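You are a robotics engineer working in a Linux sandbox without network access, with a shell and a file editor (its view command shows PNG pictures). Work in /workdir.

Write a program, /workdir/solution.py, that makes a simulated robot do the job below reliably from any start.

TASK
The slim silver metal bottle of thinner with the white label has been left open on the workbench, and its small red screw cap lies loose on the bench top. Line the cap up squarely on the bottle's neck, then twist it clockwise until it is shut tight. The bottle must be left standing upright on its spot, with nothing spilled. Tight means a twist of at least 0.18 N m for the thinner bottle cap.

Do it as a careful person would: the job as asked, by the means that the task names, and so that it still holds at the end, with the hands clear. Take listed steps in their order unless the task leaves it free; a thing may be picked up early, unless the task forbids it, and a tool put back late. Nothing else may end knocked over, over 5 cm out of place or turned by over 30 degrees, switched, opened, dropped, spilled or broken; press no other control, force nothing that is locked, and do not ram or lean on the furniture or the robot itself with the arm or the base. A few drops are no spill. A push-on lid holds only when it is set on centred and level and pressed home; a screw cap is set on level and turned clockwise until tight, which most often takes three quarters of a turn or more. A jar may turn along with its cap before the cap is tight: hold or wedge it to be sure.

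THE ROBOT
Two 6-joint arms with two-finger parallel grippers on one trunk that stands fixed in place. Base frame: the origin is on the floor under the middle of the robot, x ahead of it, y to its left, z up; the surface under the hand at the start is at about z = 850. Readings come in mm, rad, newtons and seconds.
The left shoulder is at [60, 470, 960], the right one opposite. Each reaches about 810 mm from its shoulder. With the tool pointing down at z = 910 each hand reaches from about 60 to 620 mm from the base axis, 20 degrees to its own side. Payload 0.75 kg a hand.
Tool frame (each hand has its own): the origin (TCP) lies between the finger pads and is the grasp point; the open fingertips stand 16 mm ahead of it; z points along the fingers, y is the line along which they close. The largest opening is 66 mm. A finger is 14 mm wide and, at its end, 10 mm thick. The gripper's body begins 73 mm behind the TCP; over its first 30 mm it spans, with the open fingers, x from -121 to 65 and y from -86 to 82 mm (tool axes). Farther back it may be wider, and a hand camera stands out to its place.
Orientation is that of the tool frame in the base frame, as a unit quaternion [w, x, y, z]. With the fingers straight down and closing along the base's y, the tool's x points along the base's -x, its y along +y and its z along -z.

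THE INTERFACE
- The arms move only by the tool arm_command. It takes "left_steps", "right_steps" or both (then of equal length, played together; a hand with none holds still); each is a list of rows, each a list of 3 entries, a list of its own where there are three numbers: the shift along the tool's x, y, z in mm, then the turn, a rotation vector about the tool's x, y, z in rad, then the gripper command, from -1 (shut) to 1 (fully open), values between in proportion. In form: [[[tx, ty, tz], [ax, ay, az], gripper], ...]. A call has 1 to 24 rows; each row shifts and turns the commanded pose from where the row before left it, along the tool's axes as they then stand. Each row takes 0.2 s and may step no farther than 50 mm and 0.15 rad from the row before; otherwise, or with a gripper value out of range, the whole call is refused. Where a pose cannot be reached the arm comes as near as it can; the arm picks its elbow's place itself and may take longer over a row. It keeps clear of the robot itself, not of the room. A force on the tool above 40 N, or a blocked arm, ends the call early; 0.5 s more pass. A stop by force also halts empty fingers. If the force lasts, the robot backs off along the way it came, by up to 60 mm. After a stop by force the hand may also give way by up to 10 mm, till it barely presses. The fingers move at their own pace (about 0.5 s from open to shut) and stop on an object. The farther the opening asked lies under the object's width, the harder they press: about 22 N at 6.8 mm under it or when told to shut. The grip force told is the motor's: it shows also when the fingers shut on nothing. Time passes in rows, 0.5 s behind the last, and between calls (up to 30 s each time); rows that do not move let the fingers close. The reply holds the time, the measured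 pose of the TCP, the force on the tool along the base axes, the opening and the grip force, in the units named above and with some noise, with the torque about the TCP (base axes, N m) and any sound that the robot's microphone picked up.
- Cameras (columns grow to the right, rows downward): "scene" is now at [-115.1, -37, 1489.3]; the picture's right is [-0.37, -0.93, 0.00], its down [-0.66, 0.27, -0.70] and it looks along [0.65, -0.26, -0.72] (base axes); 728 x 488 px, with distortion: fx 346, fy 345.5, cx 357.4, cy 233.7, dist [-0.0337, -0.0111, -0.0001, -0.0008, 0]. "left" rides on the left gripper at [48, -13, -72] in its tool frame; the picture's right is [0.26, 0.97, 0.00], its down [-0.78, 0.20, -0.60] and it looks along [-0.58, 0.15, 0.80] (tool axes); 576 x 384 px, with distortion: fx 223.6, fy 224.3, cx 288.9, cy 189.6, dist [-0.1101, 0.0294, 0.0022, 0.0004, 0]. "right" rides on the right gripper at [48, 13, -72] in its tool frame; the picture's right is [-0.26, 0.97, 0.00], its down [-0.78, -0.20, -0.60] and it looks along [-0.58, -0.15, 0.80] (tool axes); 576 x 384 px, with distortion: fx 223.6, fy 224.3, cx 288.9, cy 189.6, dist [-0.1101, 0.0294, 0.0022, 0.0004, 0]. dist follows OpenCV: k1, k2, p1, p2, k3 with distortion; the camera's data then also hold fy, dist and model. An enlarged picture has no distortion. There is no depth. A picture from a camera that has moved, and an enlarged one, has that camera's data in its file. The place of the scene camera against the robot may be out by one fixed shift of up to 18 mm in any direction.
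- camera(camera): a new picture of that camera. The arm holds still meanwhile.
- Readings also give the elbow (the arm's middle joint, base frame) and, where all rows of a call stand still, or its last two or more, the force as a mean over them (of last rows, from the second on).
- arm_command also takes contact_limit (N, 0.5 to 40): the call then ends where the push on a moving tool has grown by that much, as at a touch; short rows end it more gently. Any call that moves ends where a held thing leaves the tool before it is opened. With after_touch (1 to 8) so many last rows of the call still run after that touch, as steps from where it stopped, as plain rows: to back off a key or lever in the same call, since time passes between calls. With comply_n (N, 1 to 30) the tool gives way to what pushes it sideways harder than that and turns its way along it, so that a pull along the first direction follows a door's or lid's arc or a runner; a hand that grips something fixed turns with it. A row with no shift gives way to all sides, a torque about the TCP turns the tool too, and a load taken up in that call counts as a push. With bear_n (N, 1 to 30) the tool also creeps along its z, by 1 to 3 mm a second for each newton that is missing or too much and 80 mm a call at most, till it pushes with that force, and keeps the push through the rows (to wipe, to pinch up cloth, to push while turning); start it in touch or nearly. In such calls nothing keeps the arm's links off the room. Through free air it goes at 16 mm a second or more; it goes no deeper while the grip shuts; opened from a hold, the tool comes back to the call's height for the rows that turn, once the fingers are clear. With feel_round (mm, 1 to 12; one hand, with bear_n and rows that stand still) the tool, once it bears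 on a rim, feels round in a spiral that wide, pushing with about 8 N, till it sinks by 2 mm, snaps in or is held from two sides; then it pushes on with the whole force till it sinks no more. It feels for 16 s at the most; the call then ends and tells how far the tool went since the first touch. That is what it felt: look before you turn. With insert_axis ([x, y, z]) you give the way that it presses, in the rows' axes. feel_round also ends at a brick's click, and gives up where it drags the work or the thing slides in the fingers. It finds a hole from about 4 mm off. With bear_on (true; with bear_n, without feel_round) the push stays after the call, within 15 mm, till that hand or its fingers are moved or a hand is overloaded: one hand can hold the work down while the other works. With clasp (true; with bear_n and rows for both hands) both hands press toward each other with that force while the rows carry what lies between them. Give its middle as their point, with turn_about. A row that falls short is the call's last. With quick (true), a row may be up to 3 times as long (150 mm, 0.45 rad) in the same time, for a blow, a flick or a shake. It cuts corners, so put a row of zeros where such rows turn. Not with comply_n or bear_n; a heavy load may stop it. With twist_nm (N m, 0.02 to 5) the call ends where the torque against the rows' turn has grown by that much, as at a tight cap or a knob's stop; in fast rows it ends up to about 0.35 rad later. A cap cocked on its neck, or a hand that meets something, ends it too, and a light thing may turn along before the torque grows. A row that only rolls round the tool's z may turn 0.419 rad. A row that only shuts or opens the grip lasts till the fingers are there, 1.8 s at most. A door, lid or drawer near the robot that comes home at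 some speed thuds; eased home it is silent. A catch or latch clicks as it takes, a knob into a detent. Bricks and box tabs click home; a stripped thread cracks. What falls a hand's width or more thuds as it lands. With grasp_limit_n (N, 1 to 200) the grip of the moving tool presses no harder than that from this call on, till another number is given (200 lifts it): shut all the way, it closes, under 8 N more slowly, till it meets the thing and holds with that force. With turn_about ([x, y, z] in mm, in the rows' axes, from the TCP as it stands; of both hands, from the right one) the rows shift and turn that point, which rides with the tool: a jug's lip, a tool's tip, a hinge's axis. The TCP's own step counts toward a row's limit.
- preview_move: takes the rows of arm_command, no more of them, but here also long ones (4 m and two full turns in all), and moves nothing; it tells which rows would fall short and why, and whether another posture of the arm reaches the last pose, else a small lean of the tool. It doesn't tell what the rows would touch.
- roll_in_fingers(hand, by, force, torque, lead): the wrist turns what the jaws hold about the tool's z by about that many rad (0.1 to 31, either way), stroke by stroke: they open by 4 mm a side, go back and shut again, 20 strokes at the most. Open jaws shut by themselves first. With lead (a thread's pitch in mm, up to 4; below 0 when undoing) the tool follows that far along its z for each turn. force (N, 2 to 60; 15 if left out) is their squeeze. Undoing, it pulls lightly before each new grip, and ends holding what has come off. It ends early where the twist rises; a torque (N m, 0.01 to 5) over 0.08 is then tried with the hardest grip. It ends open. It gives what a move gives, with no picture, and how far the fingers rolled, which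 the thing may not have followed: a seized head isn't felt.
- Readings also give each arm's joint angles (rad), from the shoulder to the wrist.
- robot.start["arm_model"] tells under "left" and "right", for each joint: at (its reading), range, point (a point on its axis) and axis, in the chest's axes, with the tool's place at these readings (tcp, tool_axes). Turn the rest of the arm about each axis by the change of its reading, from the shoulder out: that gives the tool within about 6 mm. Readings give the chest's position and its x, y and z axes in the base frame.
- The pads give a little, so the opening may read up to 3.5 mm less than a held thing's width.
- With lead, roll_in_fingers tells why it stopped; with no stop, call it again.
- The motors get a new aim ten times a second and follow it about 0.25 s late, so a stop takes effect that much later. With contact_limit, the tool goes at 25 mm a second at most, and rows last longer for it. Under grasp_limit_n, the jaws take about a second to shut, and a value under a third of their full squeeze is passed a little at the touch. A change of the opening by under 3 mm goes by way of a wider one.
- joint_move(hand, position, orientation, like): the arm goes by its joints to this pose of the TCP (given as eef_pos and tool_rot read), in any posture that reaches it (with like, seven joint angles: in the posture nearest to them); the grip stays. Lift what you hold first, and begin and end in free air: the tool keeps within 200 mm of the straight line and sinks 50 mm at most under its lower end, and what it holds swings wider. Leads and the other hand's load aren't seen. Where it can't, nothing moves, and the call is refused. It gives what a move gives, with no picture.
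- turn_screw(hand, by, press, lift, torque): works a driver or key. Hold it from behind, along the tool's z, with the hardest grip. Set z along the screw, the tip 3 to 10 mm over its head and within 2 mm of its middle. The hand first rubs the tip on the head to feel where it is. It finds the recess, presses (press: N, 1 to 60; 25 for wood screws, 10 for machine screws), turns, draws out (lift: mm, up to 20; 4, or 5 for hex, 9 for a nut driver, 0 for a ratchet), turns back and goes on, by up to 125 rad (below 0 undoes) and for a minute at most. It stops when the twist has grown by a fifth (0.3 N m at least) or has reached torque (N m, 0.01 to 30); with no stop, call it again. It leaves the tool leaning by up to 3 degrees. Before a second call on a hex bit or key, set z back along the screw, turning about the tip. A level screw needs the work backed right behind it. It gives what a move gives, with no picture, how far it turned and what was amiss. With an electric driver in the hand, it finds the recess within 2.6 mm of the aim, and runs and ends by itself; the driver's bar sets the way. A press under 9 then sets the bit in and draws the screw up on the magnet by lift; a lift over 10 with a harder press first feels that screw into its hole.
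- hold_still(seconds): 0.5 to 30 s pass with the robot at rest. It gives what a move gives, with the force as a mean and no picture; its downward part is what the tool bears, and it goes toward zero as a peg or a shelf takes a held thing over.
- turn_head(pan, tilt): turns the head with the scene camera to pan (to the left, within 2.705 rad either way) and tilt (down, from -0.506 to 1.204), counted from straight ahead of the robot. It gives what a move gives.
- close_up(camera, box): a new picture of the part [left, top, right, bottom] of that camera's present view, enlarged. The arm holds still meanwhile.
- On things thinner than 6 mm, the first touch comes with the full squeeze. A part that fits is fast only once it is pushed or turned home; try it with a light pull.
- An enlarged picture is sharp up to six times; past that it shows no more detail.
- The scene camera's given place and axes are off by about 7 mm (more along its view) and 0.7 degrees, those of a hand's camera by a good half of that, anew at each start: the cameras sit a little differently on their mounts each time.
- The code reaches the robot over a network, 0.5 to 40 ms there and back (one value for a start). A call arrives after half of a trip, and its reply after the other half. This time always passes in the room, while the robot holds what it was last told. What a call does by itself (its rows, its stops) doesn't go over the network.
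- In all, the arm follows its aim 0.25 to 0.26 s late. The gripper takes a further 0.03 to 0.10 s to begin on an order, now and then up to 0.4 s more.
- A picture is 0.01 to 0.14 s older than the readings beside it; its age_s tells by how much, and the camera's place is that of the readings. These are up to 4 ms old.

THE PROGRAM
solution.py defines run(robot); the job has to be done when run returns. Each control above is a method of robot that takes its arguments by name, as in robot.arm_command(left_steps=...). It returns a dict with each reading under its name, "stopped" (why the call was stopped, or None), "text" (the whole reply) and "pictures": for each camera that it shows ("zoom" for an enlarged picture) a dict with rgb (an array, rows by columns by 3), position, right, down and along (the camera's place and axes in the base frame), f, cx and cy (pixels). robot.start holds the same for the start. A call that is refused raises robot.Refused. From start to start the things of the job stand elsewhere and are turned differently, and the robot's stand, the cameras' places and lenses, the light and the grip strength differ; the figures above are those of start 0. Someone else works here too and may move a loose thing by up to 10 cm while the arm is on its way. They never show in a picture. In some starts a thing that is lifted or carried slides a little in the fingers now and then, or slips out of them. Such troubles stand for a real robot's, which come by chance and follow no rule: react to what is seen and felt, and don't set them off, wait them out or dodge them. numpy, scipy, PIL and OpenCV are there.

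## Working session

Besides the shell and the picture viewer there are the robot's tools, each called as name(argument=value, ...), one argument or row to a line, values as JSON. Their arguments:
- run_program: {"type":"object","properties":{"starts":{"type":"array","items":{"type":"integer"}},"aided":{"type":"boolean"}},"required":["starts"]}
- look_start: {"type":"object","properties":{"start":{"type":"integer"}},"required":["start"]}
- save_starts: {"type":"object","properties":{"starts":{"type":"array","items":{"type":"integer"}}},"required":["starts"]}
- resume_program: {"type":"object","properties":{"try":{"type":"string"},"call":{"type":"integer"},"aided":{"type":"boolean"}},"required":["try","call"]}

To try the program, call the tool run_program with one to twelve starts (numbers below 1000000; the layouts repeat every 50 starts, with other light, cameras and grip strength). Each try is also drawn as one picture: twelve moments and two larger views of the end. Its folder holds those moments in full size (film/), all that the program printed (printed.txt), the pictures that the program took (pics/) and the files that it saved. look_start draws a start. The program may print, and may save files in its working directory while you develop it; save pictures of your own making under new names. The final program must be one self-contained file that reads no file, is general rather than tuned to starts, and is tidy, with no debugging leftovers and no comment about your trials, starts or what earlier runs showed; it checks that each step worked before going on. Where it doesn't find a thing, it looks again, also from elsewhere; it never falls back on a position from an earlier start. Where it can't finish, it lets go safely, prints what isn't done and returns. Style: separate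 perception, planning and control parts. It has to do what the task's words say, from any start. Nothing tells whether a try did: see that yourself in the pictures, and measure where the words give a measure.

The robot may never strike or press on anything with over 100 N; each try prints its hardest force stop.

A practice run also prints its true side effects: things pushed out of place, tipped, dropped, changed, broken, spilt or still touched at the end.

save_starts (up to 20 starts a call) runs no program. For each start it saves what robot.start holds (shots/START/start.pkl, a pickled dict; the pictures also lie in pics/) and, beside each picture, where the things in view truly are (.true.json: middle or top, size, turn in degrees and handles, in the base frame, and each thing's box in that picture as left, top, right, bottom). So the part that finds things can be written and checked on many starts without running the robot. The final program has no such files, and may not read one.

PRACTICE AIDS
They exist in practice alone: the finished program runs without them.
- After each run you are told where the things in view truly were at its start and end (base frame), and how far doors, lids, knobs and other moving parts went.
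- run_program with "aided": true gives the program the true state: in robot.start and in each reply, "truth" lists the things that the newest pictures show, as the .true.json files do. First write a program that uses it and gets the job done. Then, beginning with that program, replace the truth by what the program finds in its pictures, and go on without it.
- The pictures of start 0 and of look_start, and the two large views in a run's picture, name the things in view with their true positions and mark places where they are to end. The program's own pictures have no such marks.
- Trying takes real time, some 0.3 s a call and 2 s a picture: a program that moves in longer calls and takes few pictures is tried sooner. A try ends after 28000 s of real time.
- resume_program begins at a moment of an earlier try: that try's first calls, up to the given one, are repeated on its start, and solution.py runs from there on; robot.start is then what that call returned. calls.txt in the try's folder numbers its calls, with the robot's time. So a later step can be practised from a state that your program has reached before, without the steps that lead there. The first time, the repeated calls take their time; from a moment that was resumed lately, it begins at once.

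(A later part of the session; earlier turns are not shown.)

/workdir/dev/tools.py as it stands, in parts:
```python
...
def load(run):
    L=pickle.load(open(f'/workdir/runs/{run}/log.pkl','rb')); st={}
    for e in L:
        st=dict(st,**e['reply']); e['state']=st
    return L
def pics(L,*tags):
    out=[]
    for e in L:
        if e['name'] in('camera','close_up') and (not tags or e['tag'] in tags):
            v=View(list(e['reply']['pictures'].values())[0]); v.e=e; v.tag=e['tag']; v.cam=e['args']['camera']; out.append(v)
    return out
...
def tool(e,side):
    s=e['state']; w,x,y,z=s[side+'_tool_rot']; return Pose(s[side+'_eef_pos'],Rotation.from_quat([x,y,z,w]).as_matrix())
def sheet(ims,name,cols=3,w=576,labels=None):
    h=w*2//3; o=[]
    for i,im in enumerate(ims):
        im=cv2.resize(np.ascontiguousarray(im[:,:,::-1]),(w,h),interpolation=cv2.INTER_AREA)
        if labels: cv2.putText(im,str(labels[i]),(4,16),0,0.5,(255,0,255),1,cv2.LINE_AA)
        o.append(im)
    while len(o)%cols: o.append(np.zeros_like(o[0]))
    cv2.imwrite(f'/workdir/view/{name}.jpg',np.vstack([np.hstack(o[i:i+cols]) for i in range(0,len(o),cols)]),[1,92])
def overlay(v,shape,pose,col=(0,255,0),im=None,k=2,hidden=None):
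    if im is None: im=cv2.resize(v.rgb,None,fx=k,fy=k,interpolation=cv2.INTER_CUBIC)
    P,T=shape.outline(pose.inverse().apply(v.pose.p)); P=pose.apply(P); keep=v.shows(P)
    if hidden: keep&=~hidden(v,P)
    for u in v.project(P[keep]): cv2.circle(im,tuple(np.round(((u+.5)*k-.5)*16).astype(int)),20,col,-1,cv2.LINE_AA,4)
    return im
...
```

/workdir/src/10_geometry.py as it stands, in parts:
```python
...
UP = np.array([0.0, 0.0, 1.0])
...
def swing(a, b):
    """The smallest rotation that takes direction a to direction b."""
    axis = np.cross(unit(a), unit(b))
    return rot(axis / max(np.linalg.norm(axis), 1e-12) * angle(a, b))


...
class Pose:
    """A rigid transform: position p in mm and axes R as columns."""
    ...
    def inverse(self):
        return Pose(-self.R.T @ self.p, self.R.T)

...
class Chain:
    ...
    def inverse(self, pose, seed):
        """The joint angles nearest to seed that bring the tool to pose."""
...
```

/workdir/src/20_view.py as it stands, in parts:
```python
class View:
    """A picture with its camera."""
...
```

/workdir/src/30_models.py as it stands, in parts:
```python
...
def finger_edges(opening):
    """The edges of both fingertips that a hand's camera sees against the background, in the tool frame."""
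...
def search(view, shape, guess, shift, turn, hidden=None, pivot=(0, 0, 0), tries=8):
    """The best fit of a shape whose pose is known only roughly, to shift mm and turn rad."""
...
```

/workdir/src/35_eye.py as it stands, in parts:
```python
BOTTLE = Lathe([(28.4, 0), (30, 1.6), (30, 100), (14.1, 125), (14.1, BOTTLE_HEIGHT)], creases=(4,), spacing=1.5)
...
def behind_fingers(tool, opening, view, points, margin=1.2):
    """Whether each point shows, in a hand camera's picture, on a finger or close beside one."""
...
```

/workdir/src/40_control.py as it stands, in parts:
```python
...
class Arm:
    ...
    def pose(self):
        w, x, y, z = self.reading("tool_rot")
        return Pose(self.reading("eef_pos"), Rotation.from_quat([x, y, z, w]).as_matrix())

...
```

run_program(
  starts=[3],
  aided=true,
)

```text
start 3: the program crashed; ended at 83 s after 94 calls; force stops 1, the hardest at 40 N; side effects: thinner bottle was pushed out of place; thinner bottle is still touched; thinner bottle/cap is still touched; picture: runs/011_start3/film.png
truly, at the start (base frame, mm): thinner bottle middle [334.0, -126.0, 920.0], turned 17.0 degrees; thinner bottle cap middle [300.0, 70.0, 856.0], turned -90.0 degrees; blue servo middle [525.0, 215.0, 863.0], turned -55.0 degrees; plywood wing rib middle [516.0, -349.0, 851.0], turned -82.0 degrees; plywood panel middle [655.0, 80.0, 856.0], turned -90.0 degrees; bench scale tare button middle [598.0, -379.0, 869.0], slid to -0.0 (shut 0.0, open 2.0)
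truly, at the end (base frame, mm): thinner bottle middle [335.0, 67.0, 920.0], turned 33.0 degrees; thinner bottle cap middle [321.0, 48.0, 995.0], turned 171.0 degrees; blue servo middle [525.0, 215.0, 863.0], turned -55.0 degrees; plywood panel middle [655.0, 80.0, 856.0], turned -90.0 degrees; white flight pack middle [650.0, 274.0, 869.0], turned -104.0 degrees; spruce block middle [655.0, -120.0, 859.0], turned -90.0 degrees; plywood wing rib middle [525.0, 388.0, 851.0], turned -102.0 degrees; green flight pack middle [675.0, 362.0, 869.0], turned -94.0 degrees
truly, parts that move: bench scale tare button slides from 0 (shut) to 2 (open) mm: -0 at the start, -0 to -0 on the way, -0 at the end
4.94 843.1 ] tilt [-1.39  2.48] in tool [75.36 -0.97  2.42] [-0.99 -0.   -0.1 ]
   truth thinner bottle ([334.0, 68.0, 920.0], 0, 34.0)
   truth thinner bottle cap ([282.0, 261.0, 1044.0], 3, 171.0)
 settle left True 6 [ 0.23 -0.1   0.8 ] [-4.  0.  2.]
neck sup 0.61 n 338 p [315.34  45.85 844.83] tilt [4.41 3.5 ] in tool [ 33.22 -17.61 197.8 ] [-0.08  0.07 -0.99]
neckz sup 0.42 n 676 p [315.05  46.87 846.62] tilt [4.37 3.11] in tool [ 33.52 -16.58 196.01] [-0.08  0.06 -1.  ]
mouth [325.72  54.47 986.01]
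   truth thinner bottle ([334.0, 68.0, 920.0], 0, 34.0)
   truth thinner bottle cap ([349.0, 59.0, 1029.0], 2, 172.0)
 settle left True 5 [-0.1  -0.15  0.52] [-2.  2. -0.]
neck sup 0.36 n 175 p [313.68  47.96 844.27] tilt [4.05 2.33] in tool [ 20.81   2.03 175.42] [ 0.01 -0.01 -1.  ]
neckz sup 0.35 n 354 p [313.    46.91 840.49] tilt [4.41 2.8 ] in tool [ 21.19   1.18 179.29] [ 0. -0. -1.]
mouth [323.77  53.75 979.91]
   truth thinner bottle ([334.0, 68.0, 920.0], 0, 34.0)
   truth thinner bottle cap ([347.0, 52.0, 999.0], 3, 171.0)
 settle left True 3 [-0.04  0.53 -1.09] [ 1. -3.  0.]
neck sup 0.66 n 256 p [309.36  50.51 843.33] tilt [4.38 0.76] in tool [  4.24   4.19 171.86] [-0.   -0.04 -1.  ]
neckz sup 0.55 n 514 p [309.14  51.51 843.29] tilt [4.47 0.28] in tool [  4.45   5.19 171.87] [-0.   -0.05 -1.  ]
mouth [320.06  52.19 982.86]
   truth thinner bottle ([335.0, 67.0, 920.0], 0, 33.0)
   truth thinner bottle cap ([325.0, 51.0, 997.0], 3, 171.0)
Traceback (most recent call last):
  File "solution.py", line 590, in run
    _run(Recorder(robot))
    ~~~~^^^^^^^^^^^^^^^^^
  File "solution.py", line 555, in run
    tag('mv'); st(L,above(neck,h,side),(0.6,0.6,1.5),step=15)
               ~~^^^^^^^^^^^^^^^^^^^^^^^^^^^^^^^^^^^^^^^^^^^^
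  File "solution.py", line 490, in st
    n=len(LOG); ok=a.settle(T,*w,**k); m=T.inverse()@a.pose; print(' settle',a.side,ok,len(LOG)-n,m.p,np.round(1000*rotvec(m.R)))
                   ~~~~~~~~^^^^^^^^^^
  File "solution.py", line 462, in settle
    raise Failure(f"the {self.side} arm was stopped: {stopped}")
<run_path>.Failure: the left arm was stopped: stopped in row 1 (left hand): the force on the tool passed its limit at 40 N (the readings are from after the stop); the commanded pose is now the measured one
```

```bash
cd /workdir; head -70 runs/011_start3/printed.txt; cat > /tmp/b.py <<'E'
exec(open('dev/tools.py').read())
L=load('011_start3')
vs=pics(L,'r_held','l_zoom','l_held','neck','neck_zoom')
vs=[v for v in vs if v.cam!='scene']
print([v.tag for v in vs])
vs=vs[:1]+vs[2:6]+vs[7:]
sheet([v.rgb for v in vs[:12]],'a',3,640,[v.tag for v in vs[:12]])
E
python3 /tmp/b.py
```

```text
0.9918283749784746 0.9722330656094164
None
 settle right True 1 [3.51 2.11 1.01] [-9. 18.  2.]
bottle sup 0.82 n 196 p [ 323.28 -112.68  837.1 ] tilt [0.5 2.1] in tool [ 91.29  13.34 120.31] [-1.    0.02 -0.09]
 settle right True 3 [0.06 0.74 0.44] [-5. -1.  1.]
bottle sup 0.73 n 244 p [ 325.36 -112.95  840.24] tilt [0.2  1.62] in tool [66.09 -2.97 67.67] [-0.99  0.   -0.11]
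 settle right True 1 [0.34 0.31 0.1 ] [0. 0. 2.]
bottle sup 0.74 n 226 p [ 327.24 -113.34  841.21] tilt [-0.14  1.68] in tool [71.06 -2.19 38.37] [-0.99  0.01 -0.11]
 settle right True 3 [ 1.68  0.46 -0.11] [3. 6. 1.]
bottle sup 0.73 n 198 p [ 328.37 -115.79  842.44] tilt [-0.26  2.02] in tool [73.39 -2.91  2.1 ] [-0.99  0.01 -0.11]
opening 59.2 32.2
held sup 0.72 n 189 p [ 327.43 -115.75  842.81] tilt [-0.22  2.66] in tool [74.6  -1.84  1.11] [-1.    0.01 -0.09]
   truth thinner bottle ([333.0, -125.0, 920.0], 1, 17.0)
   truth thinner bottle cap ([300.0, 70.0, 856.0], 0, -90.0)
yaw 1.7425564781230998
None
 settle left True 1 [1.4  1.19 0.9 ] [ 0. -6.  0.]
cap sup 0.95 n 177 p [296.1   70.67 849.45] tilt [0.02 0.  ] in tool [-1.3   2.58 75.66] [-0.01 -0.   -1.  ]
 settle left True 2 [ 0.67 -0.06 -0.65] [1. 4. 3.]
cap sup 0.93 n 177 p [298.21  72.01 850.79] tilt [0.07 0.04] in tool [-0.81 -2.21 40.31] [ 0. -0. -1.]
capz sup 0.91 n 177 p [297.56  71.94 850.61] tilt [2.6  1.52] in tool [-0.86 -1.56 40.49] [-0.01 -0.05 -1.  ]
 settle left True 2 [ 0.01  0.1  -0.39] [ 1.  2. -2.]
cap sup 0.88 n 177 p [298.96  72.09 850.99] tilt [0.09 0.03] in tool [ 1.05 -1.47 24.02] [ 0. -0. -1.]
capz sup 0.89 n 177 p [298.42  72.05 850.73] tilt [2.44 0.95] in tool [ 0.99 -0.92 24.27] [-0.01 -0.05 -1.  ]
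 settle left True 1 [-0.06  0.54 -0.67] [-2. -6. -2.]
opening 31.7 32.1
cap gripped sup 0.94 n 114 p [297.91  70.74 851.86] tilt [ 2.09 -0.59] in tool [ 1.51  0.4  17.74] [ 0.02 -0.03 -1.  ]
cap held sup 0.86 n 113 p [ 279.48  261.41 1034.88] tilt [ 3.2  -0.91] in tool [-0.17  1.06 18.5 ] [-0.06 -0.03 -1.  ]
opening 31.7
   truth thinner bottle ([333.0, -125.0, 920.0], 1, 17.0)
   truth thinner bottle cap ([282.0, 261.0, 1042.0], 3, 171.0)
 settle right True 1 [2.11 0.14 0.07] [-1.  6.  1.]
   truth thinner bottle ([333.0, -125.0, 938.0], 1, 17.0)
   truth thinner bottle cap ([282.0, 261.0, 1042.0], 3, 171.0)
 settle right True 1 [ 2.84 -0.14 -3.22] [-1.  2. -2.]
   truth thinner bottle ([332.0, 64.0, 937.0], 2, 33.0)
   truth thinner bottle cap ([282.0, 261.0, 1043.0], 3, 171.0)
10 [0.35 0.51 8.7 ] [-4.7 -9.9  4.5]
5 [-0.35 -0.59  1.6 ] [1.4 1.9 5.7]
0 [0.45 0.81 1.4 ] [ -6.  -10.9   5.7]
-4 [0.15 0.71 1.1 ] [0.3 1.2 9.6]
-8 [-0.05  1.31  0.8 ] [-5.4 -8.7 10.9]
   truth thinner bottle ([334.0, 68.0, 920.0], 0, 34.0)
   truth thinner bottle cap ([282.0, 261.0, 1044.0], 3, 171.0)
held sup 0.69 n 186 p [326.76  75.43 842.91] tilt [-1.06  2.42] in tool [75.05 -1.2   1.45] [-1.    0.   -0.08]
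   truth thinner bottle ([333.0, 68.0, 920.0], 0, 34.0)
   truth thinner bottle cap ([282.0, 261.0, 1044.0], 3, 171.0)
free sup 0.67 n 194 p [326.75  75.42 842.68] tilt [-1.4   2.32] in tool [75.6  -1.08  1.32] [-1.    0.01 -0.08]
 settle right True 3 [1.06 0.18 0.08] [-3.  3. -3.]
bottle sup 0.71 n 194 p [326.91  75.33 843.03] tilt [-1.46  2.34] in tool [74.7  -0.13  3.09] [-0.99 -0.   -0.11]
opening 58.3 32.2
held sup 0.72 n 184 p [327.27  74.94 843.1 ] tilt [-1.39  2.48] in tool [75.36 -0.97  2.42] [-0.99 -0.   -0.1 ]
   truth thinner bottle ([334.0, 68.0, 920.0], 0, 34.0)
   truth thinner bottle cap ([282.0, 261.0, 1044.0], 3, 171.0)
 settle left True 6 [ 0.23 -0.1   0.8 ] [-4.  0.  2.]
neck sup 0.61 n 338 p [315.34  45.85 844.83] tilt [4.41 3.5 ] in tool [ 33.22 -17.61 197.8 ] [-0.08  0.07 -0.99]
neckz sup 0.42 n 676 p [315.05  46.87 846.62] tilt [4.37 3.11] in tool [ 33.52 -16.58 196.01] [-0.08  0.06 -1.  ]
mouth [325.72  54.47 986.01]
   truth thinner bottle ([334.0, 68.0, 920.0], 0, 34.0)
   truth thinner bottle cap ([349.0, 59.0, 1029.0], 2, 172.0)
 settle left True 5 [-0.1  -0.15  0.52] [-2.  2. -0.]
neck sup 0.36 n 175 p [313.68  47.96 844.27] tilt [4.05 2.33] in tool [ 20.81   2.03 175.42] [ 0.01 -0.01 -1.  ]
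neckz sup 0.35 n 354 p [313.    46.91 840.49] tilt [4.41 2.8 ] in tool [ 21.19   1.18 179.29] [ 0. -0. -1.]
mouth [323.77  53.75 979.91]
   truth thinner bottle ([334.0, 68.0, 920.0], 0, 34.0)
   truth thinner bottle cap ([347.0, 52.0, 999.0], 3, 171.0)
 settle left True 3 [-0.04  0.53 -1.09] [ 1. -3.  0.]
neck sup 0.66 n 256 p [309.36  50.51 843.33] tilt [4.38 0.76] in tool [  4.24   4.19 171.86] [-0.   -0.04 -1.  ]
neckz sup 0.55 n 514 p [309.14  51.51 843.29] tilt [4.47 0.28] in tool [  4.45   5.19 171.87] [-0.   -0.05 -1.  ]
mouth [320.06  52.19 982.86]
['r_held', 'l_zoom', 'l_zoom', 'l_zoom', 'l_held', 'l_held', 'r_held', 'r_held', 'neck', 'neck_zoom', 'neck', 'neck_zoom', 'neck', 'neck_zoom']
```

View /workdir/view/a.jpg

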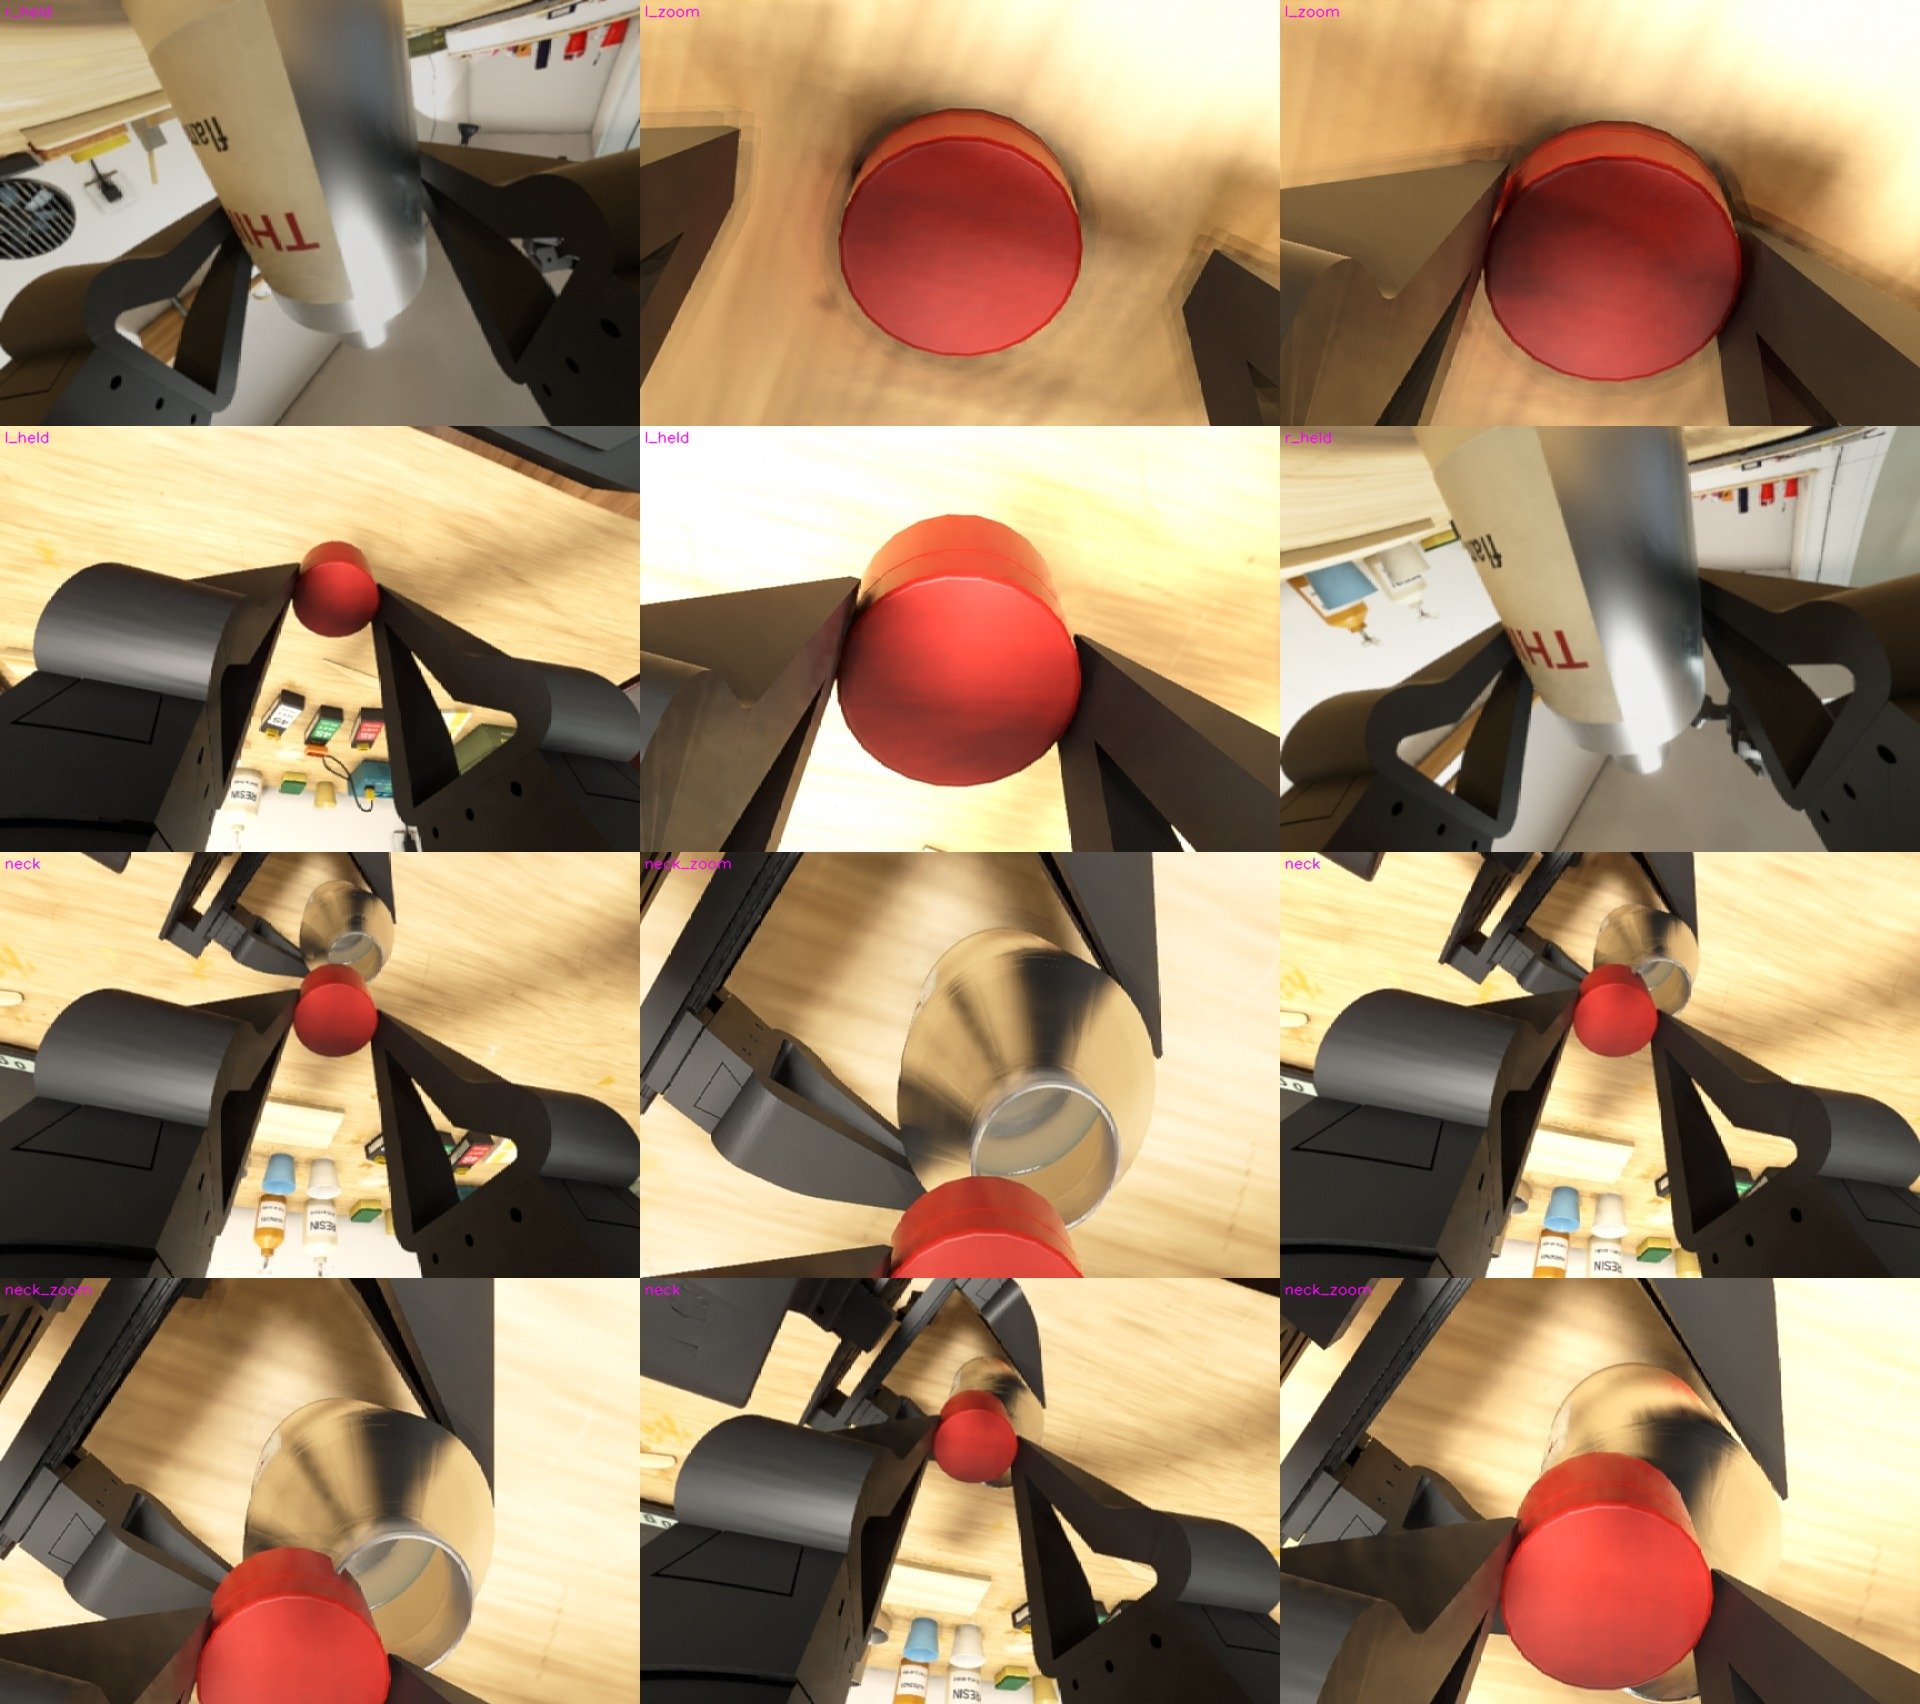

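```bash
cd /workdir; cat >> dev/tools.py <<'E'
def corr_of(start,h):
    v=View(start['pictures'][h]); T=tool({'state':start},h)
    f=search(v,finger_edges(start[h+'_gripper_width']),T,3.5,0.005)
    return v.pose.inverse()@T@f.pose.inverse()@v.pose
def hand_pics(L,h,*tags):
    c=corr_of(L[0]['reply'],h); vs=[v for v in pics(L,*tags) if v.cam==h]
    for v in vs: v.pose=v.pose@c; v.tool=tool(v.e,h); v.opening=v.e['state'][h+'_gripper_width']
    return vs
def upright(p): return Pose(p,np.eye(3))
def fing(v,P): return behind_fingers(v.tool,v.opening,v,P)
E
cat > /tmp/b.py <<'E'
exec(open('dev/tools.py').read())
L=load('011_start3')
vs=hand_pics(L,'left','neck','neck_zoom')
def P(p,t): return Pose(p,swing(UP,[*np.radians(t),1]))
bad=P([315.34,45.85,844.83],[4.41,3.5])
ims=[overlay(vs[0],BOTTLE,bad,k=3),overlay(vs[1],BOTTLE,bad,k=3)]
good=upright([334,77,843])
for v in vs[:2]:
    ims.append(overlay(v,BOTTLE,good,k=3))
print(vs[0].tool.p,vs[0].pose.p)
sheet(ims,'a',2,960)
E
python3 /tmp/b.py
```

```text
[ 348.6   62.6 1042.7] [ 305.19   45.67 1119.11]
```

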